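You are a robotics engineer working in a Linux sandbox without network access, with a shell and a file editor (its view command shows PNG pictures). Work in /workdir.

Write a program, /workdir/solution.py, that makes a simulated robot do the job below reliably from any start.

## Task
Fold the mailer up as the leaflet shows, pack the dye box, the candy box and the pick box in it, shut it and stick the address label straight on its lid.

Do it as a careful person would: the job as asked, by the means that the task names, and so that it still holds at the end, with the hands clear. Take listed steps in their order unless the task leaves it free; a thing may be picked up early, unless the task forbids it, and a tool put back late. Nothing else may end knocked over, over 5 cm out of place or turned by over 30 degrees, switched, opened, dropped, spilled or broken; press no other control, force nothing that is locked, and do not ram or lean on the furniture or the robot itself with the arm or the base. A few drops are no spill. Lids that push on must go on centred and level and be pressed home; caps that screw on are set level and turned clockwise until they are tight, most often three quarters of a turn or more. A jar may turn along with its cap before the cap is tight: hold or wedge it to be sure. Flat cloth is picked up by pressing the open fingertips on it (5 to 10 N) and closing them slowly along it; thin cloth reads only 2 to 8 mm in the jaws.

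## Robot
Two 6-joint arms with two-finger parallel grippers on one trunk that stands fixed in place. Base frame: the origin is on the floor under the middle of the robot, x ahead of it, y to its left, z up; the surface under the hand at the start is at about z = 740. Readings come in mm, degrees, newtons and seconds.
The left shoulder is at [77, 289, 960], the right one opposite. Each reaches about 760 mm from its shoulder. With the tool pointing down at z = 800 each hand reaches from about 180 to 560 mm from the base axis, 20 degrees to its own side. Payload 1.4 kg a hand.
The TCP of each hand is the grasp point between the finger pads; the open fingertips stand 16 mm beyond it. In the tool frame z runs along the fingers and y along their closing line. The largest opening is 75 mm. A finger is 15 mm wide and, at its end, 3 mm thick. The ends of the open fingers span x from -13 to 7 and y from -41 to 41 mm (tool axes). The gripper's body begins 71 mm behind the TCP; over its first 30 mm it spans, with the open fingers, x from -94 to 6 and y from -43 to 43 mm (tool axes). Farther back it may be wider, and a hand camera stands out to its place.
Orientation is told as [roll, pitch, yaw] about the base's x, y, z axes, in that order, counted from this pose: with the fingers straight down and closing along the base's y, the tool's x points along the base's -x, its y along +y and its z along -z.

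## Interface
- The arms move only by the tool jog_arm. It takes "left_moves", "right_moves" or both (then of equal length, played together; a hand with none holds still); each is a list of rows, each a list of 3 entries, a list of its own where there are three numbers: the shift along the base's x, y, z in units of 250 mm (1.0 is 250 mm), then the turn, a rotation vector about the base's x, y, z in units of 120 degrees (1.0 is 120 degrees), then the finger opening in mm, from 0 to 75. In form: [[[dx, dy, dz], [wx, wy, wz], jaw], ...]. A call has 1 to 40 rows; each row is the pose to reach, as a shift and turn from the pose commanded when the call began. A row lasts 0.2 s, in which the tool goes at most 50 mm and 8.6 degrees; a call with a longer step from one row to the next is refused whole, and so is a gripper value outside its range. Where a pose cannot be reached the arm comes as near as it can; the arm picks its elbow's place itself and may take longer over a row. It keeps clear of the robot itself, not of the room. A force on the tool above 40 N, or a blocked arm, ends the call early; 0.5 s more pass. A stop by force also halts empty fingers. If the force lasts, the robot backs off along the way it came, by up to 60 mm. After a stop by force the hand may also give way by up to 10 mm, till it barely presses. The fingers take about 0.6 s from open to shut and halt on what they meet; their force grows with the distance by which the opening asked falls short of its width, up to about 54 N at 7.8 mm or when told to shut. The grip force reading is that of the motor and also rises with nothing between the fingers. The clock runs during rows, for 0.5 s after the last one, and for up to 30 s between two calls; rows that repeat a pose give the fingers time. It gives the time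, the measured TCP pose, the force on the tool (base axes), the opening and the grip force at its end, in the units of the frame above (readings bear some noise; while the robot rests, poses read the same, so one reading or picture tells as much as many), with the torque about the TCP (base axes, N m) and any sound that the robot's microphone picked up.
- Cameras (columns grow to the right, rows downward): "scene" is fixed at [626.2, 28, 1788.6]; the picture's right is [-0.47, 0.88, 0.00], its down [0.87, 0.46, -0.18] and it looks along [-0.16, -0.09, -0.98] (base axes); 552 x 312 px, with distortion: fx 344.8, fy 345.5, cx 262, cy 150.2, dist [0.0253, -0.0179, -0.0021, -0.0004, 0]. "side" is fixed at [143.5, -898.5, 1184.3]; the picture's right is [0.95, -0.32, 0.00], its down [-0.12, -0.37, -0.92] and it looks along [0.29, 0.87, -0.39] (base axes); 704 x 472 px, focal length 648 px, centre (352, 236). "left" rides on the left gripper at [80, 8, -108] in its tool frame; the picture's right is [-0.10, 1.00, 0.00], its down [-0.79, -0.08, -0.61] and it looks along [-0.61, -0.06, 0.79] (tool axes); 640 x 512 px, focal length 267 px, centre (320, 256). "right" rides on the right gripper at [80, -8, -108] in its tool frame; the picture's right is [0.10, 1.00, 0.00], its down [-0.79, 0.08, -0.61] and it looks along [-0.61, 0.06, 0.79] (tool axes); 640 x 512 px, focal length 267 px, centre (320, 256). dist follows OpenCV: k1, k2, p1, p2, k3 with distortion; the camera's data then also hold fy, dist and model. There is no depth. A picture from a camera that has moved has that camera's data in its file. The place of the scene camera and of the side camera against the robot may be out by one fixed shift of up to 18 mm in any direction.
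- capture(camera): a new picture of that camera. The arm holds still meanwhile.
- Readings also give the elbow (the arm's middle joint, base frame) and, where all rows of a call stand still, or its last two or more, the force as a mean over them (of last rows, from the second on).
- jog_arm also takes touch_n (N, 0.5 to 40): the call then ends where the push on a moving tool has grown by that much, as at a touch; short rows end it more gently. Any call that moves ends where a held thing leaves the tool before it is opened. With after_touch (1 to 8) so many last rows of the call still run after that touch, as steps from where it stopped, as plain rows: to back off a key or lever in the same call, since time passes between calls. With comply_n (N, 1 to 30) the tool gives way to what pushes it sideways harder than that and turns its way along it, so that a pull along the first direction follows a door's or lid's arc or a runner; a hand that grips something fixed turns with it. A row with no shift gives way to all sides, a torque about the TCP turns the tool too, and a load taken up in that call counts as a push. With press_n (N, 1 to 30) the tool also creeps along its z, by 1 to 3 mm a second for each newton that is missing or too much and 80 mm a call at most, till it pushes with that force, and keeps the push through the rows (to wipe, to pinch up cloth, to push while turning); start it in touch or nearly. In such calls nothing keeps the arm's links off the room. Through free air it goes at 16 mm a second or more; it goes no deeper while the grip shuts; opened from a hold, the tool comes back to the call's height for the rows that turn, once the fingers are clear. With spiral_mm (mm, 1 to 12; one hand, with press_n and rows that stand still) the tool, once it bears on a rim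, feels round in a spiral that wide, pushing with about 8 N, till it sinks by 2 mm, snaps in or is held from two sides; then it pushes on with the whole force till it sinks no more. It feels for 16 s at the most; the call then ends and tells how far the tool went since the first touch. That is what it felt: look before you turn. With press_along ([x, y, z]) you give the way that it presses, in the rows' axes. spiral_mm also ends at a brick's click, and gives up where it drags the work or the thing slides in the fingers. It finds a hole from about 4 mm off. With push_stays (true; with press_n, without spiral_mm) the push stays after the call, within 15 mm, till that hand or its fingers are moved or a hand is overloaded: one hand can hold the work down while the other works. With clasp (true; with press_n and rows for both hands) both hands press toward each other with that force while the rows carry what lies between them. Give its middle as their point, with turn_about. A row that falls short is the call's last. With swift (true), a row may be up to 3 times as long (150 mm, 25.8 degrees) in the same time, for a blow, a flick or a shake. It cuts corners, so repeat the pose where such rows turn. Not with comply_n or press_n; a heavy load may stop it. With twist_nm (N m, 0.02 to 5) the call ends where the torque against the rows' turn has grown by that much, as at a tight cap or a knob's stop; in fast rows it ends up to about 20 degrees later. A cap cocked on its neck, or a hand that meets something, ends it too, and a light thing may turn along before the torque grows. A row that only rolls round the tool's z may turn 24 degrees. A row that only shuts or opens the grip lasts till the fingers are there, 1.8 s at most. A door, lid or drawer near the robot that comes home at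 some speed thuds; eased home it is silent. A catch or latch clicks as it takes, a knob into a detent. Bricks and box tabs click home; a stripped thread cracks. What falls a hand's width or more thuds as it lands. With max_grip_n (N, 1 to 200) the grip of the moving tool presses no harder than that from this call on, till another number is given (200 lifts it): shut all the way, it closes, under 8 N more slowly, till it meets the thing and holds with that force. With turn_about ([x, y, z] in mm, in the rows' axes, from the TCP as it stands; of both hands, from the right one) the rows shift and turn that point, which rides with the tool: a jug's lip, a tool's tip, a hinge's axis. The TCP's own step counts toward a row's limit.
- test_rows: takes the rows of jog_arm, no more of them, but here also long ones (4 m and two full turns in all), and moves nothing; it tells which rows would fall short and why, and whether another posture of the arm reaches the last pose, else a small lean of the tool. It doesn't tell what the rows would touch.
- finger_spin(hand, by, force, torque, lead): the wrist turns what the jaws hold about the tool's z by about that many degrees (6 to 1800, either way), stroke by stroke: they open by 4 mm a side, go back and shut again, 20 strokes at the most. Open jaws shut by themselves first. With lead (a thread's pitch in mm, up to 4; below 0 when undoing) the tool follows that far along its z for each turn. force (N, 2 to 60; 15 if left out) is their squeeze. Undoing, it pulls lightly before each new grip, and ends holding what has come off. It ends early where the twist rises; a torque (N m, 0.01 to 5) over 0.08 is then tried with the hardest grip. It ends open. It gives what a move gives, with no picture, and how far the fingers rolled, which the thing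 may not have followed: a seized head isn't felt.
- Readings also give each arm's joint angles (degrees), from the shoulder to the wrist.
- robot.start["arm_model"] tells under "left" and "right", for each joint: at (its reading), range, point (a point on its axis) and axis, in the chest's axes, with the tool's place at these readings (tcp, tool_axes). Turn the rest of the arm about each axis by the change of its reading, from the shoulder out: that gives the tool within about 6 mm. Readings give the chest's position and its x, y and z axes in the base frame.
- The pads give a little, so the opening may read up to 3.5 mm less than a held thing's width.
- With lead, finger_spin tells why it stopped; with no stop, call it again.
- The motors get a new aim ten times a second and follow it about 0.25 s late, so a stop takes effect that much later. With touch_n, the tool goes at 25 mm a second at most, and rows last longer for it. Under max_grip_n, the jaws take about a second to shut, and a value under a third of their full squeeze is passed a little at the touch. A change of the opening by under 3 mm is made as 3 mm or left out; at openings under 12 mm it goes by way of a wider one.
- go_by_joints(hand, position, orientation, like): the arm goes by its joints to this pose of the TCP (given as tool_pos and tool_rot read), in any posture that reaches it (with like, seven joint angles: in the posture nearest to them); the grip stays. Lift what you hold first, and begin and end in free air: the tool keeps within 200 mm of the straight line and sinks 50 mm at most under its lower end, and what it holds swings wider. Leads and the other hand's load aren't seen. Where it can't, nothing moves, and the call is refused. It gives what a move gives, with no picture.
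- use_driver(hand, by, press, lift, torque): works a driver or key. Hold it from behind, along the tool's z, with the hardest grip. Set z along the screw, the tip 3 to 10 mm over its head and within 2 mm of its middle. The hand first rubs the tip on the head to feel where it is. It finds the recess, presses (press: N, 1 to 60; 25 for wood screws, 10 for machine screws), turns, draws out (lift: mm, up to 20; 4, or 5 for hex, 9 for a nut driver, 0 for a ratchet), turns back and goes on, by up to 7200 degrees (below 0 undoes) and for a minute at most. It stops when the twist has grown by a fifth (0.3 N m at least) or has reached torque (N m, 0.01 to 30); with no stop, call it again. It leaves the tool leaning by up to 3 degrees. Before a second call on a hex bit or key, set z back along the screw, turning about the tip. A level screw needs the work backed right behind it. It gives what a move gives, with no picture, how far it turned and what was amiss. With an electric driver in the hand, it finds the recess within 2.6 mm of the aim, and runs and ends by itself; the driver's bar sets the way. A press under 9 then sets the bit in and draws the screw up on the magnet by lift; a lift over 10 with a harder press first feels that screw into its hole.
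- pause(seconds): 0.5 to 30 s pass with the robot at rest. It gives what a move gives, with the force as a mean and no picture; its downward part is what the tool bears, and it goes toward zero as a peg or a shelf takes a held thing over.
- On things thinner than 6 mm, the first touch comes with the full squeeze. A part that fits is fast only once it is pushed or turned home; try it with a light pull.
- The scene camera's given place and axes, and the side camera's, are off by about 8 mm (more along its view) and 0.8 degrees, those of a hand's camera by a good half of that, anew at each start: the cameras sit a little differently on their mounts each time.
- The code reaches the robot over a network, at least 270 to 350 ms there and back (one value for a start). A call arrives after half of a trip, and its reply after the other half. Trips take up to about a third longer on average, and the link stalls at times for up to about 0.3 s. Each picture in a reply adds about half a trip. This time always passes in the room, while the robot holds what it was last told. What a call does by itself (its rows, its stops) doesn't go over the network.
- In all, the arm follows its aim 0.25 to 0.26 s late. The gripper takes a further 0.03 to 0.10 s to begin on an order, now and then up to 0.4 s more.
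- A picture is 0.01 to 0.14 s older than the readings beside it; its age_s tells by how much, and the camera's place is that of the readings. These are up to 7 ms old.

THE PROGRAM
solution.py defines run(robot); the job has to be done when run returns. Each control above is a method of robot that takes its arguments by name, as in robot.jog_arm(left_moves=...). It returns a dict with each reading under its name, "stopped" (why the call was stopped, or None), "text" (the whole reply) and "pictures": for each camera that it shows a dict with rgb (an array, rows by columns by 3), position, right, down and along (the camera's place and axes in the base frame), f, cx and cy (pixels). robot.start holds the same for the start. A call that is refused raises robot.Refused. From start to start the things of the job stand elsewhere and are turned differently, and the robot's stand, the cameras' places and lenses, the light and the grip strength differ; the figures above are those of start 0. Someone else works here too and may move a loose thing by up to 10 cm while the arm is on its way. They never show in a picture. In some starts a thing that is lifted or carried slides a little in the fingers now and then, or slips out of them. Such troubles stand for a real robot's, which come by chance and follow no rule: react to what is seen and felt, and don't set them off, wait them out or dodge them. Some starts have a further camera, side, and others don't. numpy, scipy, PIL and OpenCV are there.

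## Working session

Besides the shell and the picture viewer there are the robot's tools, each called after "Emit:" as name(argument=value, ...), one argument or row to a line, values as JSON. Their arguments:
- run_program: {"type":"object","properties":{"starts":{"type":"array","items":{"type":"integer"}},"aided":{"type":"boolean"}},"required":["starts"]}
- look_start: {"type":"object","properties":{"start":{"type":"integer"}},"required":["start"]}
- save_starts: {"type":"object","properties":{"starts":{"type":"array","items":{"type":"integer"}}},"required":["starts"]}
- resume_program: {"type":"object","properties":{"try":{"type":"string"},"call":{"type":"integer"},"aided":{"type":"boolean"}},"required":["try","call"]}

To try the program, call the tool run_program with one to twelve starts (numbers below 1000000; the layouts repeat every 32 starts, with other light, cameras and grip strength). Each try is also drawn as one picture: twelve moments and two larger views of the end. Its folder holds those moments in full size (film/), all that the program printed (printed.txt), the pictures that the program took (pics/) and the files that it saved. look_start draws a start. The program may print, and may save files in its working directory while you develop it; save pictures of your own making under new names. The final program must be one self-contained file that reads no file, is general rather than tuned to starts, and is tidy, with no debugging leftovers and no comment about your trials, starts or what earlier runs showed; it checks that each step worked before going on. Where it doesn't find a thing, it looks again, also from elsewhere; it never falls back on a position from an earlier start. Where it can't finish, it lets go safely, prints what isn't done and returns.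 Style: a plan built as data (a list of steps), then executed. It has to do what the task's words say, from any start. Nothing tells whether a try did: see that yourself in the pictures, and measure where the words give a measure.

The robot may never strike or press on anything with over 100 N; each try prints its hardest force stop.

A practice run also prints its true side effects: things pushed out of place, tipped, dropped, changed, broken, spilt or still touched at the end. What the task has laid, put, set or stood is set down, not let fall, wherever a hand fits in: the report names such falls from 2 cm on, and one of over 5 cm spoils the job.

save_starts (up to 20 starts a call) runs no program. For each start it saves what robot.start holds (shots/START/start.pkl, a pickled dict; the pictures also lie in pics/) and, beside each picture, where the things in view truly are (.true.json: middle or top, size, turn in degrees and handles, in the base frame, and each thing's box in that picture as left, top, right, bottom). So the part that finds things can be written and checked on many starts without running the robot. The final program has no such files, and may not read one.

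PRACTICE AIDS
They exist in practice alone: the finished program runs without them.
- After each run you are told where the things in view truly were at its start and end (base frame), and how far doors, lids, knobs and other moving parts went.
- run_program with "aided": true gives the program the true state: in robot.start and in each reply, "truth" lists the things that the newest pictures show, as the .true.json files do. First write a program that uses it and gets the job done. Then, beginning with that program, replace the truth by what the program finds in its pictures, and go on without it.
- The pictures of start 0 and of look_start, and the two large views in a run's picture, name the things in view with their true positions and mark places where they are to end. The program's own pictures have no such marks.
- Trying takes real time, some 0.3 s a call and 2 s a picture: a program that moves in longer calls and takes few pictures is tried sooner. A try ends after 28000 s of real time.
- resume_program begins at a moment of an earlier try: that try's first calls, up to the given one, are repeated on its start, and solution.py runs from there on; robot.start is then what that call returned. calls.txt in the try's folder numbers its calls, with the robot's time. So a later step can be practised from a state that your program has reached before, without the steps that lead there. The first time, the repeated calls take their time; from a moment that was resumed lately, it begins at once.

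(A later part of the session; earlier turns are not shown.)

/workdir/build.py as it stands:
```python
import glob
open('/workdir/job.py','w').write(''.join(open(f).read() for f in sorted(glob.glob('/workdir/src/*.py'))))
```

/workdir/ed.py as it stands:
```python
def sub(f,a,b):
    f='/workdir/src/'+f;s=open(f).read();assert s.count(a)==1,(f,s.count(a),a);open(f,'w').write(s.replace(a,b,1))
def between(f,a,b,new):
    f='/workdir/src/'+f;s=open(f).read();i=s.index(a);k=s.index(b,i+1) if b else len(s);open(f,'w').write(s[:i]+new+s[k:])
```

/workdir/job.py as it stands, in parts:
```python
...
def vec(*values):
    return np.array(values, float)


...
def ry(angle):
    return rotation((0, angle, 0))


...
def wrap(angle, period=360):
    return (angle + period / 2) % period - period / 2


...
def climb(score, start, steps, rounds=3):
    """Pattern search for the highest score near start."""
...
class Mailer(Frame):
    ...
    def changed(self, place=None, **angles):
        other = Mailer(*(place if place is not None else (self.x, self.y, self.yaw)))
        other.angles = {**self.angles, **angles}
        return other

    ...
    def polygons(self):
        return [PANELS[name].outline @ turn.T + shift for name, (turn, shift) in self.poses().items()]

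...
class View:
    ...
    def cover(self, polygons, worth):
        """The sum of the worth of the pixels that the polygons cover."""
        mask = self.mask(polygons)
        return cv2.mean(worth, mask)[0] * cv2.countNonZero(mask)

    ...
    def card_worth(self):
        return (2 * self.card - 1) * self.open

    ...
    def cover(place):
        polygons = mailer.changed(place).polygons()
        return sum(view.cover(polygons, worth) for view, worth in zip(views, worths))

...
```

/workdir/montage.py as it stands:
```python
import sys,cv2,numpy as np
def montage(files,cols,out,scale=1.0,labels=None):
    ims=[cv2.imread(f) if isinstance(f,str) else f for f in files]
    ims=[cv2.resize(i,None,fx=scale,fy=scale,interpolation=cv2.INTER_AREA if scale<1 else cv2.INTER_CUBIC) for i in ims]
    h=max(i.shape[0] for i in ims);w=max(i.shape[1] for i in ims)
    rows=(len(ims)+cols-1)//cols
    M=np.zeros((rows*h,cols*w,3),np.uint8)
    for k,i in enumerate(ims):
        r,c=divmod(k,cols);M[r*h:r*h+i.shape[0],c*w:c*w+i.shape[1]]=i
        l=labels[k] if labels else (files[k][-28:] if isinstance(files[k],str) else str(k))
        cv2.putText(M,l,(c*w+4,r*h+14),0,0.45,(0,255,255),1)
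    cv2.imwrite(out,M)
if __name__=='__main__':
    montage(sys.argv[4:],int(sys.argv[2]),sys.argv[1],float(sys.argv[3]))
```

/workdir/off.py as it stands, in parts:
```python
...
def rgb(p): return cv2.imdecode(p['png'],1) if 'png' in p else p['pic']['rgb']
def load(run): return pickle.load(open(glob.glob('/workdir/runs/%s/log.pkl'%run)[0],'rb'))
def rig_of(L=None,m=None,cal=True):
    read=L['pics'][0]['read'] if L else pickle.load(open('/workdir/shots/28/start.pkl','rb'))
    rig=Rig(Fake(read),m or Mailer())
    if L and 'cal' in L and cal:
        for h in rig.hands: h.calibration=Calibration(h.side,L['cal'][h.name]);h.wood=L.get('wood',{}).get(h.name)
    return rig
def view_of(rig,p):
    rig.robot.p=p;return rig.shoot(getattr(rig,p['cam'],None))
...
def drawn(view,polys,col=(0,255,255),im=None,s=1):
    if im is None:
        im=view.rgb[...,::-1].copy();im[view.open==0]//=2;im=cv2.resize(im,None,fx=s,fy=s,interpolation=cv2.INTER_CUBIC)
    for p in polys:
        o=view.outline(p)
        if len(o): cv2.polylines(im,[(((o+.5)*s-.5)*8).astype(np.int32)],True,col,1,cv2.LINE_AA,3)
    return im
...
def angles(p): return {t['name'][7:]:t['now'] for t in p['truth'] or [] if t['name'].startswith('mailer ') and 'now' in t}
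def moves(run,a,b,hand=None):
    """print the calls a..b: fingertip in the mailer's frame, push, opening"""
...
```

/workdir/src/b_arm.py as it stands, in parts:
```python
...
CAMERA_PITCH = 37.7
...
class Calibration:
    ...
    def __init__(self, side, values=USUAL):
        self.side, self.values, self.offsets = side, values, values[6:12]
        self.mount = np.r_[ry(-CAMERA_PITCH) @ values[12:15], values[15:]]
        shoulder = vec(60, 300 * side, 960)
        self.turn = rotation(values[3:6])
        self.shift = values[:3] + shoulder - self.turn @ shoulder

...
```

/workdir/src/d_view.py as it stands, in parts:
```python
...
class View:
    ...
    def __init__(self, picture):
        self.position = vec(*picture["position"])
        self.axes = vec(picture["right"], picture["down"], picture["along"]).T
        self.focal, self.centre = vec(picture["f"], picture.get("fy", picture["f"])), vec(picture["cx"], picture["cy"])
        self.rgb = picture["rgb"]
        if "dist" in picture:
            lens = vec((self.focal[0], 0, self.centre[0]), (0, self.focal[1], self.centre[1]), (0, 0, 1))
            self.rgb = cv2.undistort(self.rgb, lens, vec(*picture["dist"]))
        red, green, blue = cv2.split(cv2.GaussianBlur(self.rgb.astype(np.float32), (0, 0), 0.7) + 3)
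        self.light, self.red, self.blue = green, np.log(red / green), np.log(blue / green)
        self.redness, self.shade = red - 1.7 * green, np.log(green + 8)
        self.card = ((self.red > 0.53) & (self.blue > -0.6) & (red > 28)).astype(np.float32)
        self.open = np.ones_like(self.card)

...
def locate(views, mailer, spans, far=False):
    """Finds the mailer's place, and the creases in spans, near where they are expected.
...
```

```bash
cd /workdir; cat >> off.py <<'E'
def show_looks(run,pics,out='v/a.png',cols=2,scale=.8):
    L=load(run);rig=rig_of(L);ims=[]
    for i in pics:
        p=L['pics'][i];v=view_of(rig,p);ls=[l for l in L['looks'] if l['pic']==i]
        ims.append(drawn(v,(ls[0]['seen'] if ls else p['mailer']).polygons()) if p['cam'] in('left','right') else v.rgb[...,::-1].copy())
    montage(ims,cols,out,scale,['%d n%d %s'%(i,L['pics'][i]['n'],L['pics'][i]['cam']) for i in pics])
def looks(run):
    L=load(run)
    print(' | '.join('%d n%d %.2f '%(l['pic'],L['pics'][l['pic']]['n'],l['share'])+' '.join('%s %.0f/%.0f'%(''.join(w[0] for w in n.split()),l['seen'].angles[n],angles(L['pics'][l['pic']]).get(n,np.nan)) for n in l['spans']) for l in L['looks']))
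E
python3 - <<'E'
from off import *
looks('110_start25');moves('110_start25',284,297);show_looks('110_start25',[11,12,13,14]);
looks('111_start28');moves('111_start28',222,275)
E
```

```text
0 n189 0.86 fw -1/nan | 1 n200 0.87 fw 3/nan | 2 n210 0.84 fw 18/nan | 3 n221 0.84 fw 26/nan | 4 n236 0.81 fw 64/64 | 5 n238 0.75 fw 63/64 | 6 n253 0.69 fw 86/86 | 7 n258 0.81 fw 86/86 rfe -4/-23 | 8 n267 0.79 fw 87/86 rfe 92/88 | 9 n273 0.73 fw 87/86 lfe -3/-23 | 10 n282 0.72 fw 87/86 lfe 92/88 | 11 n287 0.85 bw -1/0 rbe 88/87 | 12 n293 0.27 bw 38/40 lbe 91/nan | 12 n293 0.27 bw 38/40 lbe 91/nan | 13 n295 0.29 bw 41/40 lbe 96/87 | 16 n312 0.31 bw -0/17 rbe 105/88 | 16 n312 0.31 bw -0/17 rbe 105/88 | 17 n314 0.38 bw -0/nan rbe 95/88
284 615 rest:1080  l tip [372.  -79.9 199.7] jaw 0.0 push [ 0. -1.  1.] F [-4. -1. -2.] r tip [303.6  -3.7 200. ] jaw 20.0 push [ 0. -0. -0.] F [ 2.  1. -1.]  
285 616 rest:1080  r tip [302.8  -3.8 199.5] jaw 20.0 push [ 0. -0.  1.] F [ 2. -1.  0.]  
286 618 picture:1049  r tip [ 80.7  28.5 149.3] jaw 0.0 push [-0.  1.  1.] F [-5. -2. -1.]  
288 621 raise_back_wall:1565  r tip [104.6  86.6  73.4] jaw 30.1 push [-2.  1. -6.] F [-1. -1.  1.]  
289 622 raise_back_wall:1566  r tip [102.5  85.1  32.3] jaw 30.1 push [-1. -1. -3.] F [ 1. -1.  2.]  
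290 624 pinch:406  r tip [101.7  85.   32.2] jaw 2.2 push [-1. -1. -3.] F [-2. -2.  3.]  
291 629 swing:414  r tip [100.1  53.3  40.3] jaw 2.2 push [ -4.  19. -29.] F [-2. -1.  9.]  
292 632 picture:1049  l tip [ 76.5 -11.4 170.8] jaw 0.0 push [ 1. -0.  0.] F [-4.  2. -1.]  
294 635 picture:1049  l tip [109.4 -26.7 228.2] jaw 0.0 push [ 1. -0.  5.] F [-1.  0. -1.]  
296 637 picture:1049   
0 n223 0.84 fw -3/nan | 1 n233 0.83 fw 4/nan | 2 n243 0.80 fw 12/nan | 3 n254 0.81 fw 26/nan | 4 n265 0.82 fw 27/nan | 5 n276 0.81 fw 33/nan | 6 n286 0.84 fw 34/nan | 7 n296 0.84 fw 34/nan | 8 n307 0.86 fw 34/nan | 9 n318 0.85 fw 34/nan | 11 n342 0.85 fw 34/nan | 12 n353 0.85 fw 34/nan | 13 n365 0.86 fw 34/nan | 14 n376 0.86 fw 34/nan | 15 n387 0.86 fw 34/nan | 16 n398 0.84 fw 34/nan | 17 n410 0.86 fw 34/nan
222 440 picture:1049  l tip [340.4   0.6 198.5] jaw 0.0 push [-1. -1.  4.] F [-1.  0.  0.] r tip [184.3  46.  171.6] jaw 0.0 push [-2.  1. -5.] F [-2. -0.  0.]  
224 443 stroke:1358  r tip [  53.8 -100.3   22.8] jaw 75.1 push [ -3.   4. -13.] F [-0.  1.  2.]  
225 445 miss:390  r tip [ 50.  -95.5  10.6] jaw 75.1 push [-1.  2. -9.] F [-0. -0.  2.]  
226 447 settle:397  r tip [ 51.6 -96.6   1.9] jaw 74.8 push [  0.  -1. -12.] F [-3.  1. 13.]  
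227 448 settle:397   
228 451 stroke:1368  r tip [ 51.8 -95.4   1. ] jaw 70.2 push [ -0.   0. -20.] F [-6. -2. 23.]  
229 455 stroke:1372  r tip [ 52.9 -79.4  20.5] jaw 53.9 push [ -0.   1. -14.] F [-2.  1. 11.]  
230 457 stroke:1376  r tip [ 51.6 -86.4  28.3] jaw 66.1 push [-1.  2. -0.] F [5. 2. 1.]  
231 459 stroke:1377  r tip [  50.9 -100.7   91.1] jaw 75.1 push [-1.  3. -3.] F [3. 0. 1.]  
232 461 picture:1049  r tip [146.    1.6 168.7] jaw 0.0 push [ 0. -1.  3.] F [-4. -1. -1.]  
234 464 stroke:1358  r tip [ 53.9 -99.2  22.3] jaw 74.8 push [ -3.   5. -14.] F [1. 0. 1.]  
235 466 miss:390  r tip [ 50.1 -94.6   9.2] jaw 74.8 push [-0.  1. -6.] F [-0. -0.  1.]  
236 468 settle:397  r tip [ 51.3 -96.3   1.3] jaw 74.8 push [  1.  -1. -11.] F [-4.  0. 11.]  
237 469 settle:397  r tip [ 51.3 -96.8   0.6] jaw 74.8 push [  0.   0. -21.] F [-3.  1. 20.]  
238 472 stroke:1368  r tip [ 51.5 -93.8  -0.1] jaw 68.4 push [  0.  -1. -17.] F [-9.  1. 21.]  
239 476 stroke:1372  r tip [ 51.6 -81.3  24.7] jaw 66.4 push [ -0.   0. -20.] F [-0.  3. 17.]  
240 478 stroke:1376  r tip [ 50.9 -88.8  31.4] jaw 74.8 push [-0.  0. -1.] F [5. 2. 0.]  
241 480 stroke:1377  r tip [  51.1 -100.    90.3] jaw 75.1 push [-1.  3. -0.] F [ 2.  2. -0.]  
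242 482 picture:1049  r tip [147.3   2.5 169.7] jaw 0.0 push [-0. -1.  1.] F [-4. -2. -1.]  
244 485 stroke:1358  r tip [  53.3 -102.1   24.5] jaw 75.1 push [ -2.   5. -17.] F [ 0. -0.  2.]  
245 487 miss:390  r tip [ 50.3 -99.   11.3] jaw 75.1 push [-0.  2. -9.] F [0. 0. 3.]  
246 488 stroke:1366  r tip [ 49.  -88.6  10.7] jaw 75.1 push [ 1.  0. -6.] F [-2. -2.  1.]  
247 490 settle:397  r tip [ 51.2 -93.2   2.5] jaw 74.8 push [  0.  -3. -14.] F [ 0.  1. 17.]  
248 492 settle:397  r tip [ 51.3 -92.8   1.8] jaw 74.8 push [ -1.  -2. -20.] F [-4. -1. 24.]  
249 499 stroke:1368  r tip [ 51.6 -91.1   1.6] jaw 69.9 push [ -0.  -3. -18.] F [-3. -0. 21.]  
250 504 stroke:1372  r tip [ 52.1 -78.5  25.1] jaw 62.6 push [ -1.   2. -19.] F [ 2.  4. 14.]  
251 506 stroke:1376  r tip [ 50.9 -82.2  31.5] jaw 74.8 push [-0.  0. -2.] F [4. 2. 1.]  
252 508 stroke:1377  r tip [ 51.9 -94.1  91.1] jaw 74.8 push [-1.  3. -3.] F [ 2.  2. -0.]  
253 510 picture:1049  r tip [147.1   2.  171.3] jaw 0.0 push [-1. -0. -3.] F [-5. -1. -1.]  
255 513 stroke:1358  r tip [ 54.1 -98.3  24.3] jaw 75.1 push [ -3.   5. -16.] F [0. 0. 2.]  
256 514 miss:390  r tip [ 49.1 -92.6  11.9] jaw 75.1 push [ -0.   2. -12.] F [ 1. -1.  2.]  
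257 516 stroke:1366  r tip [ 50.4 -89.1  11.6] jaw 75.1 push [  0.   2. -10.] F [-2. -2.  1.]  
258 518 settle:397  r tip [ 52.4 -91.9   2.5] jaw 74.8 push [  0.  -3. -13.] F [-3. -0. 14.]  
259 519 settle:397  r tip [ 52.5 -91.7   1.5] jaw 74.8 push [ -1.  -2. -19.] F [-4. -1. 25.]  
260 520 settle:397   
261 523 stroke:1368  r tip [ 53.7 -83.5   0.7] jaw 51.6 push [ -0.  -5. -16.] F [ 1.  2. 21.]  
262 525 stroke:1376  r tip [ 50.9 -79.2   3.6] jaw 63.5 push [ 0. -1.  2.] F [ 3.  2. -1.]  
263 526 stroke:1377  r tip [ 48.1 -82.9  89.8] jaw 75.1 push [ 2. -4.  7.] F [ 0.  0. -2.]  
264 528 picture:1049  r tip [147.5   2.2 170.7] jaw 0.0 push [-1. -1. -2.] F [-5. -0. -0.]  
266 531 stroke:1358  r tip [ 54.8 -95.1  23.9] jaw 74.8 push [ -2.   4. -14.] F [-0.  0.  2.]  
267 533 miss:390  r tip [ 49.4 -91.1  10.7] jaw 74.8 push [-0.  1. -6.] F [ 1. -1.  1.]  
268 534 stroke:1366  r tip [ 50.5 -88.9  10.2] jaw 74.8 push [ 0.  1. -5.] F [-3. -2.  0.]  
269 536 settle:397  r tip [ 51.7 -91.6   2.6] jaw 74.8 push [  0.  -3. -14.] F [-0.  3. 12.]  
270 538 settle:397  r tip [ 51.5 -91.4   2. ] jaw 74.5 push [ -1.  -2. -20.] F [-3. -0. 22.]  
271 540 stroke:1368  r tip [ 51.4 -87.7   1.8] jaw 64.1 push [ -0.  -3. -18.] F [-4.  0. 19.]  
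272 544 stroke:1372  r tip [ 52.  -74.8  22.2] jaw 56.8 push [ -0.   3. -16.] F [-3.  3. 13.]  
273 546 stroke:1376  r tip [ 51.4 -78.9  29.8] jaw 69.0 push [-1.  1. -2.] F [4. 3. 1.]  
274 548 stroke:1377  r tip [ 51.5 -93.2  90.8] jaw 75.1 push [-1.  3. -2.] F [ 3.  2. -0.]  
275 550 picture:1049  r tip [149.    2.9 173. ] jaw 0.0 push [-2.  1. -7.] F [-4. -2.  0.]  
```

View /workdir/v/a.png

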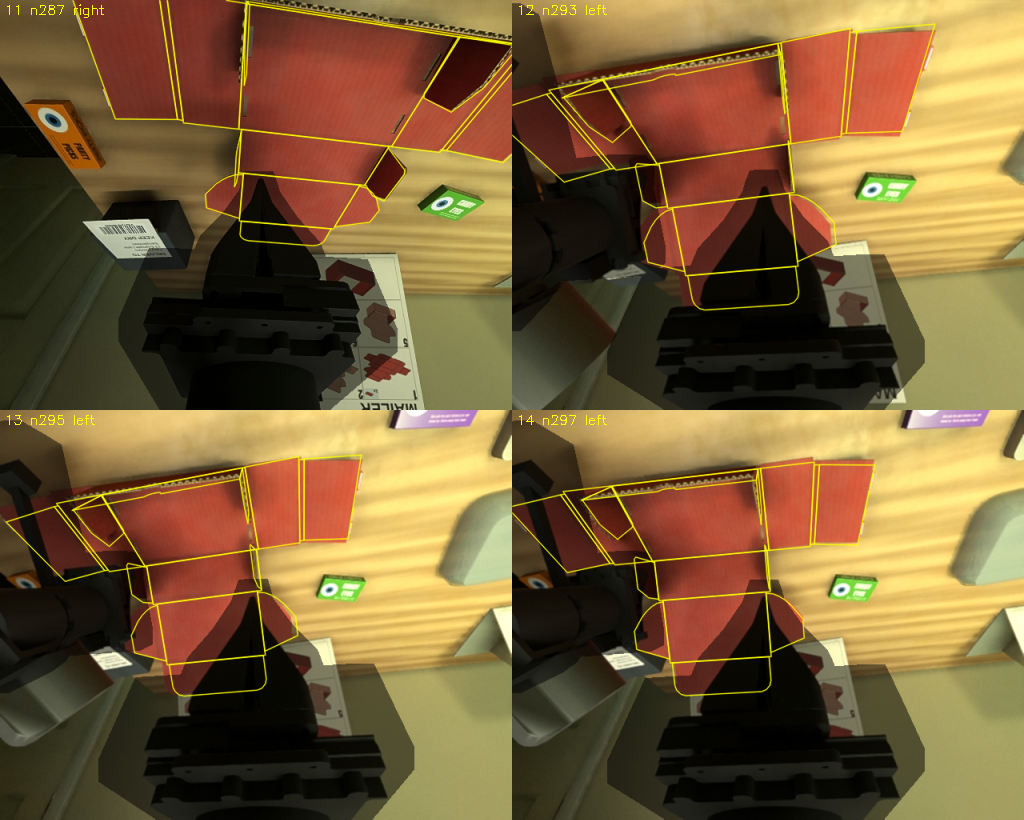

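```bash
cd /workdir; python3 - <<'E'
from off import *
L=load('110_start25')
for i in (11,12,14):
    print(i,[(t['name'][7:],t['centre'],t.get('tilt'),t.get('foot_top_z')) if t['name']=='mailer' else (''.join(w[0] for w in t['name'][7:].split()),t['centre'][2]) for t in L['pics'][i]['truth'] if t['name'].startswith('mailer')])
moves('110_start25',190,253)
E
sed -n 2,16p ops7.py; sed -n 132,141p ops7.py; sed -n 3,7p ops5.py; sed -n 10,36p ops8.py
```

```text
def ear_grip(d,h,t0,l0,a=17,b=40):
    e0=now(d,h+' back ear')
    def W(t,j=0,out=0):
        e=e0+(90-e0)*min(1,(t-t0)/30)
        R=Rx(t)@Ry(90-e)@Rx(l0-t0)@BASE_R;c=A(0,59,1.4)+Rx(t)@A(100+b*cs(e)[0],a,b*cs(e)[1])
        return wp(d,h,c+(8-out)*R[:,2],R,j)
    go=lambda W,**k:d.go(**{h:W},**k)
    go([W(t0,30,90),W(t0,30,40)]);go(W(t0,30),v=80,hold=1);go(W(t0),hold=4,max_grip_n=200);brief(d,'pinch',h)
    return W
def back_up(d,h,t1=36,end=89):
    o=other(h)
    W=ear_grip(d,o,0,-15);swing(d,o,W,np.linspace(0,t1,6),8,hold=4,push_stays=True);brief(d,'up',o);see(d)
    t=now(d,'back wall');W=ear_grip(d,h,t,t-46)
    leave(d,o,by=70);away(d,o);brief(d,'left',h)
    swing(d,h,W,np.linspace(t,end,8),14,hold=6,push_stays=True);brief(d,'up',h);see(d)
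def ear_grip(d,h,t0,l0,a=26,b=37):
    e0=now(d,h+' back ear')
    def W(t,j=0,out=0):
        e=e0+(90-e0)*min(1,(t-t0)/30)
        R=Rx(t)@Ry(90-e)@Rx(l0-t0)@BASE_R;c=A(0,59,1.4)+Rx(t)@A(100+b*cs(e)[0],a,b*cs(e)[1])
        return wp(d,h,c+(8-out)*R[:,2],R,j)
    go=lambda W,**k:d.go(**{h:W},**k)
    go([W(t0,30,90),W(t0,30,40)]);go(W(t0,30),v=80,hold=1);go(W(t0),hold=4,max_grip_n=200);brief(d,'pinch',h)
    return W
def front_ear(d,h,top=150,r=32,z=30):
def swing(d,h,W,ts,N,**k):
    off=d.cmd[h][0]-W(ts[0])[0];off[:2]=0
    return d.go(**{h:[(W(t)[0]+off,*W(t)[1:]) for t in ts[1:]]},w=25,v=60,press_n=N,press_along=DOWN,**k)
def leave(d,h,jaw=24,by=90):
    d.go(**{h:(None,None,jaw)},hold=3);d.go(**{h:(d.cmd[h][0]-by*d.cmd[h][1][:,2],)},v=150,hold=1);d.anchor(h)
def shift(d,h,dx,dy=0):
    d.go(**{h:(d.cmd[h][0]+A(dx,dy,0),)},v=40,hold=2,press_n=10,press_along=DOWN,push_stays=True);see(d)
def wall_press(d,h,v=-15,N=28,u=98,bk=8):
    W=lambda z,N=0:wp(d,h,(u,v,z),Rx(bk)@Rz(90)@BASE_R,0,(0,0,-N))
    d.go(**{h:[W(130),W(84)]},hold=1);d.go(**{h:W(74,3)},v=30,hold=1);brief(d,'on',h)
    for n in(10,18,26,34):
        r=d.go(**{h:W(73,n)},v=20,hold=3);brief(d,'N%d %s %s'%(n,r.get('heard'),d.force(h).round()),h)
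        if r.get('heard'): break
    d.go(**{h:W(120)});see(d)
def wall_hold(d,h,v=-15,bk=25):
    W=lambda z,j,N=0:wp(d,h,(100,v,z),Rx(bk)@BASE_R,j,(0,0,-N))
    d.go(**{h:[W(120,34),W(85,34)]},hold=1);d.go(**{h:W(48,34)},v=80,hold=1);d.go(**{h:W(48,0)},hold=4,max_grip_n=200);d.go(**{h:W(48,0,8)},hold=1);brief(d,'hold',h)
def side_roll(d,h,v=-20,bk=27):
    def W(ph,de,r,L,j,F=0,bk=bk):
        H=A(103.3,1.4)+70*cs(ph);n=cs(ph+de-90);t=H+6.8*cs(ph+max(de/4,min(90,de-42)))+r*cs(ph+de)+1.4*n
        return wp(d,h,(t[0],v,t[1]),Rx(bk)@Ry(L)@BASE_R,j,(-F*n[0],0,-F*n[1]),-1)
    T=lambda u,z,L,j,f=-1,F=(0,0,0),bk=bk:wp(d,h,(u,v,z),Rx(bk)@Ry(L)@BASE_R,j,F,f)
    def go(W,tag=None,**k):
        r=push_on(d,h,W if isinstance(W,list) else [W],**k)
        if tag: brief(d,tag,h)
        return r
    go([T(265,80,30,0,bk=10),T(268,25,42,0,bk=10)]);go(T(265,5,42,0,bk=10),v=60,hold=2)
    go([T(232,5,42,0,bk=10),W(12,20,45,42,0,bk=10),W(30,30,40,42,0,3,bk=14)],v=50,hold=1)
    go([W(60,36,30,42,30,5,bk=22),W(86,42,24,42,60,6)],'b',v=50,hold=1);d.look()
    go([W(90,65,27,38,56,8),W(90,95,32,30,48,8),W(90,120,38,16,45,7),W(90,145,46,4,37,6)],'f',v=30,hold=1)
    go([T(82,24,-3,25,F=(3,0,0)),T(95,28,-3,10),T(96,30,0,3)],'i',v=20,hold=2)
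    go(T(100,30,0,30,0),hold=3);go(T(100,110,0,30,0));d.anchor(h);see(d)Traceback (most recent call last):
  File "<stdin>", line 4, in <module>
KeyError: 'centre'
```

```bash
cd /workdir; python3 - <<'E'
from off import *
L=load('110_start25')
for i in (11,12,14):
    print(i,[(t['centre'],t['yaw'],t.get('tilt'),t.get('foot_top_z')) if t['name']=='mailer' else (''.join(w[0] for w in t['name'][7:].split()),t['centre'][2]) for t in L['pics'][i]['truth'] if t['name'].startswith('mailer') and 'centre' in t])
moves('110_start25',190,253)
E
```

```text
11 [([366.0, -40.0, 742.0], -96.0, 0, [740.0, 743.0]), ('rfe', 777.0), ('rbe', 768.0), ('row', 741.0), ('fw', 776.0), ('rwt', 742.0), ('bw', 742.0), ('riw', 753.0)]
12 [([358.0, -39.0, 741.0], -96.0, 0, [740.0, 743.0]), ('rbe', 783.0), ('row', 742.0), ('rfe', 777.0), ('rwt', 742.0), ('bw', 764.0), ('rlw', 824.0), ('riw', 753.0), ('l', 824.0), ('fw', 776.0), ('lfe', 777.0)]
14 [([358.0, -39.0, 741.0], -96.0, 0, [740.0, 743.0]), ('rbe', 783.0), ('row', 742.0), ('rfe', 777.0), ('rwt', 742.0), ('bw', 764.0), ('rlw', 824.0), ('riw', 753.0), ('l', 824.0), ('fw', 776.0), ('lbe', 783.0)]
190 365 stroke:1358  r tip [ 53.8 -99.3  21.5] jaw 75.1 push [-2.  3. -8.] F [-2. -1.  1.]  
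191 367 miss:390  r tip [ 50.6 -95.5   9.7] jaw 75.1 push [-1.  2. -6.] F [-1. -2.  2.]  
192 369 settle:397  r tip [ 52.2 -96.3   1.5] jaw 74.7 push [  0.  -1. -11.] F [-2. -1. 14.]  
193 370 settle:397  r tip [ 52.4 -96.9   0.6] jaw 74.7 push [ -1.   1. -20.] F [-1. -1. 25.]  
194 371 settle:397  r tip [ 53.  -96.6   0.4] jaw 74.7 push [ -1.   1. -22.] F [-2.  0. 26.]  
195 374 stroke:1368  r tip [ 53.  -95.4   0.7] jaw 70.6 push [ -1.   1. -23.] F [-6.  1. 24.]  
196 378 stroke:1372  r tip [ 54.2 -80.4  20.8] jaw 53.8 push [ -1.   2. -17.] F [-4.  1. 10.]  
197 380 stroke:1376  r tip [ 52.6 -83.7  28. ] jaw 66.1 push [-1.  0. -4.] F [5. 2. 3.]  
198 382 stroke:1377  r tip [ 50.9 -96.9  90.3] jaw 75.1 push [-0.  1.  1.] F [ 4.  2. -1.]  
199 384 picture:1049  r tip [140.3  11.3 167.5] jaw 0.0 push [ 1. -2.  6.] F [-4.  0. -1.]  
201 387 stroke:1358  r tip [  54.1 -100.1   19.3] jaw 74.7 push [-2.  3. -3.] F [-0. -0.  2.]  
202 389 miss:390  r tip [ 50.7 -95.8   8.1] jaw 74.7 push [ 0.  1. -2.] F [1. 0. 2.]  
203 391 settle:397  r tip [ 51.4 -97.4   1.6] jaw 74.3 push [ -0.   1. -16.] F [ 1. -0. 19.]  
204 392 settle:397  r tip [ 51.6 -98.3   1. ] jaw 74.3 push [ -1.   2. -21.] F [ 1. -1. 26.]  
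205 395 stroke:1368  r tip [ 52.6 -98.1   1. ] jaw 66.4 push [ -1.   2. -22.] F [-3.  1. 24.]  
206 399 stroke:1372  r tip [ 52.9 -83.8  25.6] jaw 66.2 push [ -1.   3. -20.] F [-3.  2. 14.]  
207 401 stroke:1376  r tip [ 50.6 -90.5  31.7] jaw 74.7 push [-1.  3.  0.] F [ 4.  2. -0.]  
208 402 stroke:1377  r tip [  50.7 -101.    89.7] jaw 74.9 push [-0.  3.  1.] F [ 2.  1. -0.]  
209 404 picture:1049  r tip [142.3  11.6 167.4] jaw 0.0 push [ 0. -2.  5.] F [-4. -0. -0.]  
211 408 stroke:1358  r tip [  52.9 -100.5   22.3] jaw 74.7 push [-2.  4. -9.] F [ 0. -0.  1.]  
212 409 miss:390  r tip [ 49.7 -96.2   9.8] jaw 74.7 push [ 0.  1. -3.] F [0. 0. 2.]  
213 411 stroke:1366  r tip [ 49.6 -87.1   9. ] jaw 74.7 push [1. 0. 0.] F [-4. -1.  0.]  
214 413 settle:397  r tip [ 52.7 -90.3   1.6] jaw 74.5 push [ -0.  -3. -11.] F [-3.  0. 18.]  
215 414 settle:397   
216 422 stroke:1368  r tip [ 53.3 -90.3   0.7] jaw 71.8 push [ -1.  -2. -19.] F [-2.  1. 25.]  
217 426 stroke:1372  r tip [ 53.5 -79.2  24.7] jaw 62.6 push [ -1.   4. -17.] F [-5.  2. 13.]  
218 428 stroke:1376  r tip [ 51.8 -81.4  31.3] jaw 74.2 push [-1.  1. -3.] F [3. 2. 2.]  
219 430 stroke:1377  r tip [ 52.  -93.4  89.2] jaw 74.3 push [-0.  3.  3.] F [ 2.  1. -1.]  
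220 432 picture:1049  r tip [138.9  11.6 170.9] jaw 0.0 push [-1. -1. -1.] F [-5. -1. -1.]  
222 434 stroke:1358  r tip [ 53.5 -98.9  24.2] jaw 75.1 push [ -2.   4. -15.] F [ 0. -1.  1.]  
223 436 miss:390  r tip [ 50.4 -93.8  11.4] jaw 75.1 push [-1.  2. -9.] F [-1. -0.  2.]  
224 438 stroke:1366  r tip [ 49.5 -86.4  10.5] jaw 75.1 push [ 0.  1. -5.] F [-3. -1.  1.]  
225 440 settle:397  r tip [ 51.8 -90.4   1.8] jaw 74.9 push [  0.  -4. -11.] F [-1.  2. 17.]  
226 441 settle:397  r tip [ 52.  -90.2   0.9] jaw 74.7 push [ -1.  -2. -19.] F [-4. -1. 26.]  
227 442 settle:397   
228 445 stroke:1368  r tip [ 52.3 -83.    0.3] jaw 56.2 push [ -1.  -4. -18.] F [-1. -1. 25.]  
229 449 stroke:1372  r tip [ 54.8 -59.7   6.2] jaw 2.5 push [-1.  1. -9.] F [-3.  1.  8.]  
230 452 stroke:1379  r tip [ 59.1 -70.8   5.1] jaw 2.5 push [ -4.   5. -21.] F [ 0. -2. 20.]  
231 455 stroke:1380  r tip [ 59.5 -63.7   5.3] jaw 2.3 push [ -3.   4. -12.] F [-5. -0.  9.]  
232 458 stroke:1382  r tip [ 58.3 -67.9   4.9] jaw 2.5 push [ -4.   9. -20.] F [-4. -2. 18.]  
233 459 stroke:1383  r tip [ 54.7 -64.4   3.5] jaw 24.5 push [-2.  2. -1.] F [1. 1. 5.]  
234 461 stroke:1384  r tip [ 47.8 -68.1  88.8] jaw 24.5 push [ 3. -6. 12.] F [-0.  1. -2.]  
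235 463 picture:1049  r tip [140.1  11.5 169.5] jaw 0.0 push [-0. -2.  1.] F [-4. -0. -2.]  
237 465 picture:1049  r tip [110.9   9.1 170.5] jaw 0.0 push [-0. -1. -1.] F [-4. -2. -0.]  
239 468 take_leaf:1407  r tip [ 53.6 -85.7  75. ] jaw 40.0 push [-3.  3. -3.] F [-0. -1.  2.]  
240 470 take_leaf:1408  r tip [ 21.7 -72.6  32.4] jaw 40.0 push [-3.  3. -4.] F [-0. -2.  2.]  
241 472 pinch:406  r tip [ 21.  -71.6  32.1] jaw 2.2 push [ 1. -1.  2.] F [ 1. -1.  2.]  
242 474 carry:1207  r tip [ -13.  -113.8   34.2] jaw 2.2 push [ -5.   6. -10.] F [ 1. -0.  2.]  
243 479 swing:414  r tip [-16.6 -66.3  18.9] jaw 2.3 push [ 2. -4. -4.] F [ 2.  1. 13.]  
244 510 fold_front_wall:1522  r tip [-17.8 -72.7  15.2] jaw 2.2 push [ 8.  6. -3.] F [ 3. -0. 11.]  
245 514 swing:414  r tip [ -30.5 -116.    31.9] jaw 2.2 push [18.  2. 13.] F [-2.  0.  9.]  
246 515 nudge:350  r tip [ -20.4 -103.5   38.9] jaw 2.2 push [21. -7. 27.] F [ 0.  1. -2.]  
247 516 anchor:427  r tip [ -21.3 -104.2   39.2] jaw 2.2 push [0. 0. 0.] F [-0.  1.  0.]  
248 518 carry:1207  r tip [ -19.6 -103.3   38.8] jaw 2.2 push [ 7. -2.  4.] F [ 2.  1. -1.]  
249 520 grip:347  r tip [ -12.7 -103.4   35.7] jaw 24.1 push [ 2. -1.  2.] F [ 0.  1. -1.]  
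250 522 nudge:350  r tip [  41.2 -116.1  105.6] jaw 24.1 push [ 4. -3.  6.] F [ 1.  2. -2.]  
251 522 anchor:427   
252 524 picture:1049  r tip [ 77.9 -32.2 169.5] jaw 0.0 push [ 1. -1.  2.] F [-4. -1. -1.]  
```

```bash
cd /workdir; python3 - <<'E'
from off import *
L=load('110_start25');rig=rig_of(L)
for i in (11,12,13):
    l=[l for l in L['looks'] if l['pic']==i][0];v=view_of(rig,L['pics'][i]);m=l['prior'];s=l['seen']
    print(i,vec(m.x,m.y,m.yaw),vec(s.x,s.y,s.yaw),{k:round(a) for k,a in m.angles.items() if a})
    w=v.card_worth();c=lambda p:v.cover(m.changed(p).polygons(),w)
    p,top=climb(c,(m.x,m.y,m.yaw),(8,8,4));print(p,top,c((361,-40,-96)))
l=[l for l in L['looks'] if l['pic']==12][0];v=view_of(rig,L['pics'][12])
m=l['prior'].changed((361,-40,-96.5),**{'back wall':40})
im=drawn(v,m.polygons(),s=1.5);cv2.imwrite('v/a.png',np.hstack([im,cv2.resize(np.dstack([v.card*255]*3).astype(np.uint8),None,fx=1.5,fy=1.5)[:,:500]]))
E
```

```text
11 [368.9 -39.8 -96.5] [366.5 -39.9 -96.9] {'front wall': 87, 'right inner wall': 19, 'right back ear': 89, 'right front ear': 92, 'left inner wall': 18, 'left back ear': 91, 'left front ear': 92}
[366.9 -39.8 -97.5] 91463.0 86833.0
12 [366.5 -39.9 -96.9] [368.5 -41.5 -93.7] {'front wall': 87, 'back wall': 42, 'right inner wall': 19, 'right back ear': 90, 'right front ear': 92, 'left inner wall': 18, 'left back ear': 91, 'left front ear': 92}
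[372.5 -43.9 -93.9] 58619.0 54155.0
13 [366.5 -39.9 -96.9] [370.7 -41.5 -93.4] {'front wall': 87, 'back wall': 42, 'right inner wall': 19, 'right back ear': 90, 'right front ear': 92, 'left inner wall': 18, 'left back ear': 91, 'left front ear': 92}
[372.5 -43.9 -93.9] 41038.0 37892.0
```

View /workdir/v/a.png

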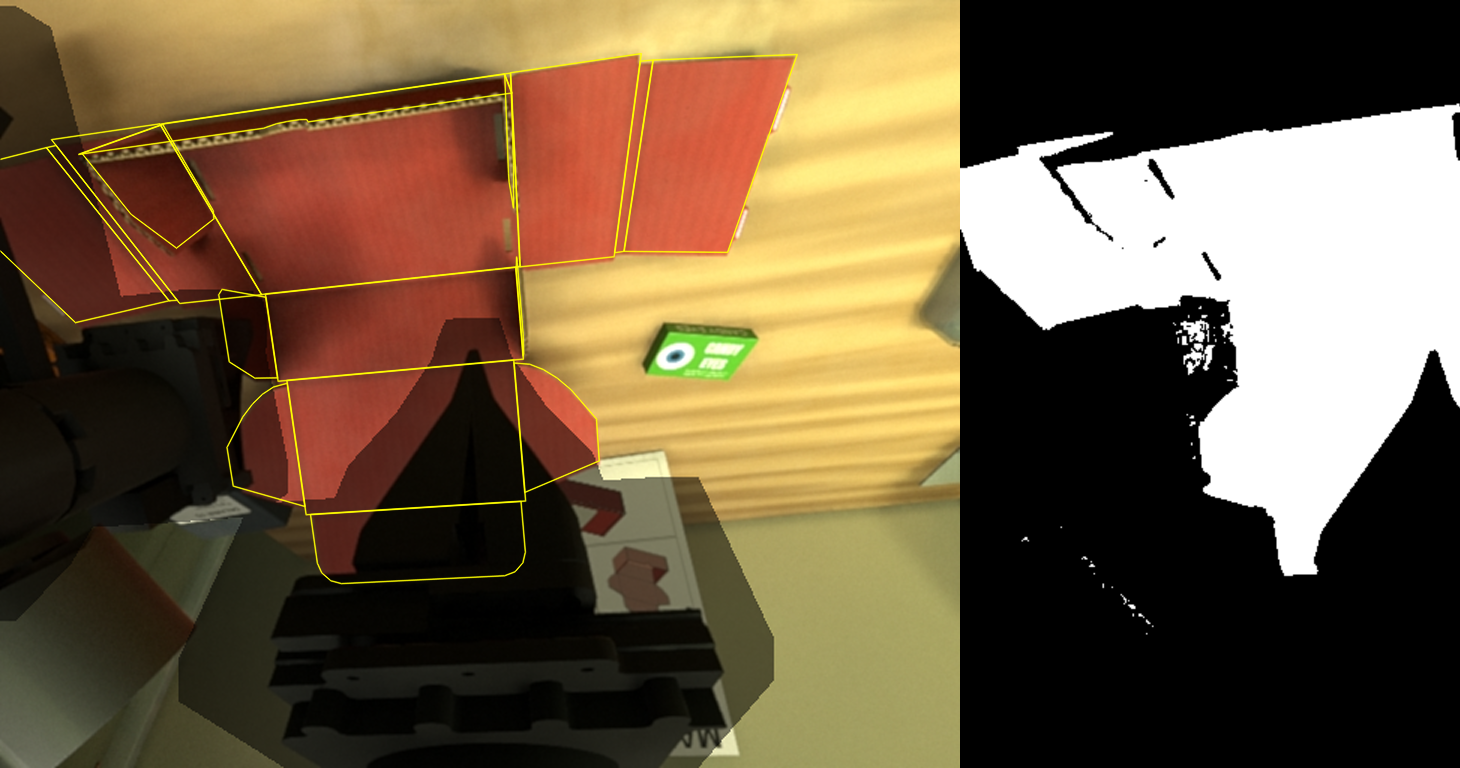

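```bash
cd /workdir; python3 - <<'E'
from off import *
L=load('110_start25');rig=rig_of(L);v=view_of(rig,L['pics'][12]);im=cv2.GaussianBlur(v.rgb,(0,0),1)
for n,(x,y) in dict(wall=(450,92),wall2=(250,118),ear=(250,330),ear2=(160,180),shadow=(450,60),grip=(470,480),grip2=(120,400),base=(400,200),wood=(700,500),edge=(400,112)).items(): print(n,im[int(y/1.5),int(x/1.5)])
print(v.rgb[48:80,280].T)
E
```

```text
wall [67 18  5]
wall2 [69 35 13]
ear [35 16  7]
ear2 [78 26 15]
shadow [164 144  94]
grip [5 3 1]
grip2 [33 25 11]
base [177  74  52]
wood [176 140  76]
edge [93 75 37]
[[129 127 122 115 105  90  77  69  65  62  60  61  58  60  65  66  68  67  66  63  70 104 131 119 110 143 179 179 161 154 156 158]
 [114 111 106 101  91  78  66  59  55  50  46  40  28  20  19  17  18  18  18  19  33  77 111 103  93 120 144 127  89  71  68  68]
 [ 73  72  69  66  60  50  40  34  31  28  23  19   9   3   4   4   5   4   3   0   8  42  70  60  49  71  93  80  54  45  47  48]]
```

```bash
cd /workdir; cat > ev.py <<'E'
from off import *
def evaluate(runs,thr=4,quiet=False):
    E=[];S=[]
    for run in runs:
        L=load(run);rig=rig_of(L);done=set()
        for l in L['looks']:
            if l['pic'] in done: continue
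            done.add(l['pic']);p=L['pics'][l['pic']];v=view_of(rig,p);seen,share=locate([v],l['prior'],l['spans']);tr=angles(p)
            e={n:seen.angles[n]-tr[n] for n in l['spans'] if n in tr};E+=list(e.values());S.append(share)
            t=[t for t in p['truth'] or [] if t['name']=='mailer' and 'centre' in t];d=vec(seen.x-t[0]['centre'][0],seen.y-t[0]['centre'][1],wrap(seen.yaw-t[0]['yaw'])) if t else vec(0,0,0)
            if not quiet and (share<.55 or any(abs(x)>thr for x in e.values()) or abs(d[2])>2): print(run,l['pic'],'%.2f'%share,d,{n:(round(seen.angles[n]),round(tr.get(n,-99))) for n in l['spans']})
    print(len(S),'share %.3f'%np.mean(S),'err med %.2f mean %.2f'%(np.median(np.abs(E)),np.mean(np.abs(E))))
if __name__=='__main__': evaluate(sys.argv[1:])
E
python3 - <<'E'
from ed import *
sub('b_arm.py','self.mount = np.r_[ry(-CAMERA_PITCH) @ values[12:15], values[15:]]','self.mount = np.r_[ry(-CAMERA_PITCH) @ values[12:15], values[15:]]')
from off import *
# old logs hold the mount in tool axes
for r in ('109_start7','109_start18','109_start25','109_start28','110_start25','111_start28'):
    L=load(r)
    if 'conv' not in L:
        for k,v in L['cal'].items(): v[12:15]=ry(37.7)@v[12:15]
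        L['conv']=1;pickle.dump(L,open('runs/%s/log.pkl'%r,'wb'))
E
python3 ev.py 109_start18 109_start25 110_start25 111_start28; python3 - <<'E'
from ed import *
sub('d_view.py','((self.red > 0.53) & (self.blue > -0.6) & (red > 28))','((self.red > 0.53) & ((self.blue > -0.6) | (green < 32)) & (red > 22))')
E
python3 build.py; python3 ev.py 109_start18 109_start25 110_start25 111_start28
```

```text
110_start25 7 0.81 [ 2.4 -0.4 -0. ] {'front wall': (86, 86), 'right front ear': (-4, -23)}
110_start25 9 0.73 [ 1.3 -2.1 -0.7] {'front wall': (87, 86), 'left front ear': (-3, -23)}
110_start25 12 0.27 [10.5 -2.5  2.3] {'back wall': (38, 40), 'left back ear': (91, -99)}
110_start25 13 0.29 [12.7 -2.5  2.6] {'back wall': (41, 40), 'left back ear': (96, 87)}
110_start25 16 0.31 [  4.2 -13.7  -0.3] {'back wall': (0, 17), 'right back ear': (105, 88)}
110_start25 17 0.38 [  7.6 -10.2   0. ] {'back wall': (0, -99), 'right back ear': (95, 88)}
76 share 0.853 err med 1.42 mean 2.76
110_start25 7 0.82 [ 2.1 -0.7 -0. ] {'front wall': (86, 86), 'right front ear': (-12, -23)}
110_start25 8 0.86 [ 2.6 -2.1 -0.7] {'front wall': (87, 86), 'right front ear': (92, 88)}
110_start25 9 0.74 [ 1.3 -2.1 -0.7] {'front wall': (87, 86), 'left front ear': (-3, -23)}
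110_start25 13 0.69 [ 1.4 -1.6 -0.1] {'back wall': (40, 40), 'left back ear': (93, 87)}
110_start25 16 0.31 [  4.2 -13.7  -0.3] {'back wall': (0, 17), 'right back ear': (105, 88)}
110_start25 17 0.38 [  7.6 -10.2   0. ] {'back wall': (0, -99), 'right back ear': (95, 88)}
76 share 0.888 err med 1.42 mean 2.55
```

```bash
cd /workdir; python3 - <<'E'
from off import *
moves('111_start28',281,306);L=load('111_start28');print([ (m['n'],m['read']['right_gripper_force']) for m in L['moves'] if 280<m['n']<306 or 258<m['n']<275])
L=load('110_start25');print([ (m['n'],m['read']['right_gripper_force']) for m in L['moves'] if 215<m['n']<232 or 194<m['n']<197 or 204<m['n']<207])
moves('109_start28',159,168)
E
```

```text
281 560 settle:397   
282 563 stroke:1368  r tip [ 51.2 -75.2   1.6] jaw 35.4 push [  1.  -7. -11.] F [ 2.  1. 16.]  
283 565 stroke:1376  r tip [ 51.5 -71.2   5.7] jaw 47.3 push [-1. -0. -2.] F [ 3.  1. -1.]  
284 566 stroke:1377  r tip [ 48.2 -81.   90. ] jaw 75.1 push [ 2. -4.  7.] F [ 0.  0. -2.]  
285 568 picture:1049  r tip [146.2   3.  171.5] jaw 0.0 push [-1.  0. -4.] F [-4. -0. -2.]  
287 571 stroke:1358  r tip [ 53.1 -93.   23.9] jaw 73.7 push [ -2.   4. -13.] F [0. 0. 1.]  
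288 573 miss:390  r tip [ 49.9 -89.2   9.7] jaw 73.7 push [ 0.  1. -3.] F [0. 0. 2.]  
289 574 stroke:1366  r tip [ 50.4 -87.2  10.7] jaw 73.7 push [ 0.  1. -6.] F [-3. -2.  1.]  
290 576 settle:397  r tip [ 51.9 -90.2   2.3] jaw 73.4 push [  0.  -3. -13.] F [-4. -0. 16.]  
291 578 settle:397   
292 580 stroke:1368  r tip [ 51.7 -78.9   1.4] jaw 41.8 push [  0.  -5. -14.] F [-1. -1. 17.]  
293 582 stroke:1376  r tip [ 51.8 -76.1   4.6] jaw 53.4 push [-0. -1.  1.] F [ 3.  2. -1.]  
294 584 stroke:1377  r tip [ 49.3 -80.4  89.3] jaw 75.1 push [ 2. -4.  8.] F [ 0. -0. -2.]  
295 586 picture:1049  r tip [143.8   4.1 171.3] jaw 0.0 push [-1. -0. -3.] F [-4. -1. -1.]  
297 588 stroke:1358  r tip [ 53.9 -94.5  24. ] jaw 73.1 push [ -2.   4. -13.] F [0. 0. 2.]  
298 590 miss:390  r tip [ 49.9 -88.9  11. ] jaw 73.1 push [ 0.  1. -7.] F [ 0. -0.  3.]  
299 591 stroke:1366  r tip [ 51.  -86.9  10.5] jaw 73.1 push [ 0.  1. -5.] F [-3. -2.  1.]  
300 593 settle:397  r tip [ 52.2 -89.5   2.3] jaw 73.1 push [ -0.  -3. -13.] F [-1.  1. 18.]  
301 595 settle:397  r tip [ 52.2 -89.7   1.6] jaw 72.8 push [ -1.  -2. -19.] F [-2.  0. 24.]  
302 596 settle:397   
303 599 stroke:1368  r tip [ 52.2 -77.8   0.9] jaw 41.8 push [ -0.  -5. -16.] F [ 2. -1. 18.]  
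304 601 stroke:1376  r tip [ 50.3 -74.8   3.9] jaw 53.6 push [-1. -1. -0.] F [ 3.  1. -2.]  
305 602 stroke:1377  r tip [ 47.6 -82.2  89.8] jaw 74.8 push [ 2. -4.  7.] F [ 1. -1. -1.]  
306 604 picture:1049  r tip [145.9   3.9 172.9] jaw 0.0 push [-2.  0. -6.] F [-4. -1. -1.]  
[(259, 0.1), (260, 0.0), (261, 7.1), (262, 0.5), (263, 0.0), (264, 38.3), (266, 0.1), (267, 0.0), (268, 0.0), (269, 0.0), (270, 0.1), (271, 9.1), (272, 7.4), (273, 0.1), (274, 0.0), (281, 0.1), (282, 4.4), (283, 1.2), (284, 0.0), (285, 35.8), (287, 0.1), (288, 0.1), (289, 0.0), (290, 0.0), (291, 0.0), (292, 3.8), (293, 0.2), (294, 0.0), (295, 38.8), (297, 0.2), (298, 0.0), (299, 0.1), (300, 0.1), (301, 0.0), (302, 0.0), (303, 4.9), (304, 0.4), (305, 0.1)]
[(195, 10.7), (196, 0.1), (205, 9.5), (206, 8.7), (216, 14.0), (217, 6.9), (218, 0.1), (219, 0.1), (220, 42.5), (222, 0.1), (223, 0.1), (224, 0.1), (225, 0.1), (226, 0.1), (227, 0.1), (228, 8.0), (229, 23.6), (230, 24.0), (231, 22.9)]
159 309 stroke:1350  r tip [121.3  89.3  18.6] jaw 62.1 push [-0.  3. -5.] F [-1. -1.  2.]  
160 312 settle:391  r tip [126.9  80.5   2.3] jaw 62.1 push [  1.   5. -20.] F [-5. -2. 23.]  
161 314 stroke:1352  r tip [120.2  80.8   1.8] jaw 50.2 push [  2.   4. -18.] F [-6. -3. 22.]  
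162 319 stroke:1356  r tip [94.8 82.6  5.1] jaw 2.6 push [ 0. -0. -8.] F [ 0.  0. 10.]  
163 322 stroke:1362  r tip [109.8  78.2   7.1] jaw 2.0 push [ -4.  10. -20.] F [-3.  0. 16.]  
164 325 stroke:1363  r tip [98.2 82.9  6.1] jaw 2.0 push [ -1.   4. -12.] F [-3. -4.  9.]  
165 327 stroke:1365  r tip [105.7  83.9   8.2] jaw 2.0 push [ -5.   7. -12.] F [-0. -2. 12.]  
166 329 stroke:1366  r tip [104.3  89.1   8.3] jaw 24.1 push [-1. -0.  1.] F [1. 1. 0.]  
167 331 stroke:1367  r tip [114.6  90.7  95.5] jaw 24.1 push [ 1. -2.  2.] F [-1.  0. -3.]  
168 333 picture:1035  r tip [ 55.6  34.2 151.4] jaw 0.0 push [ 1. -1. -2.] F [-5. -3. -1.]  
```

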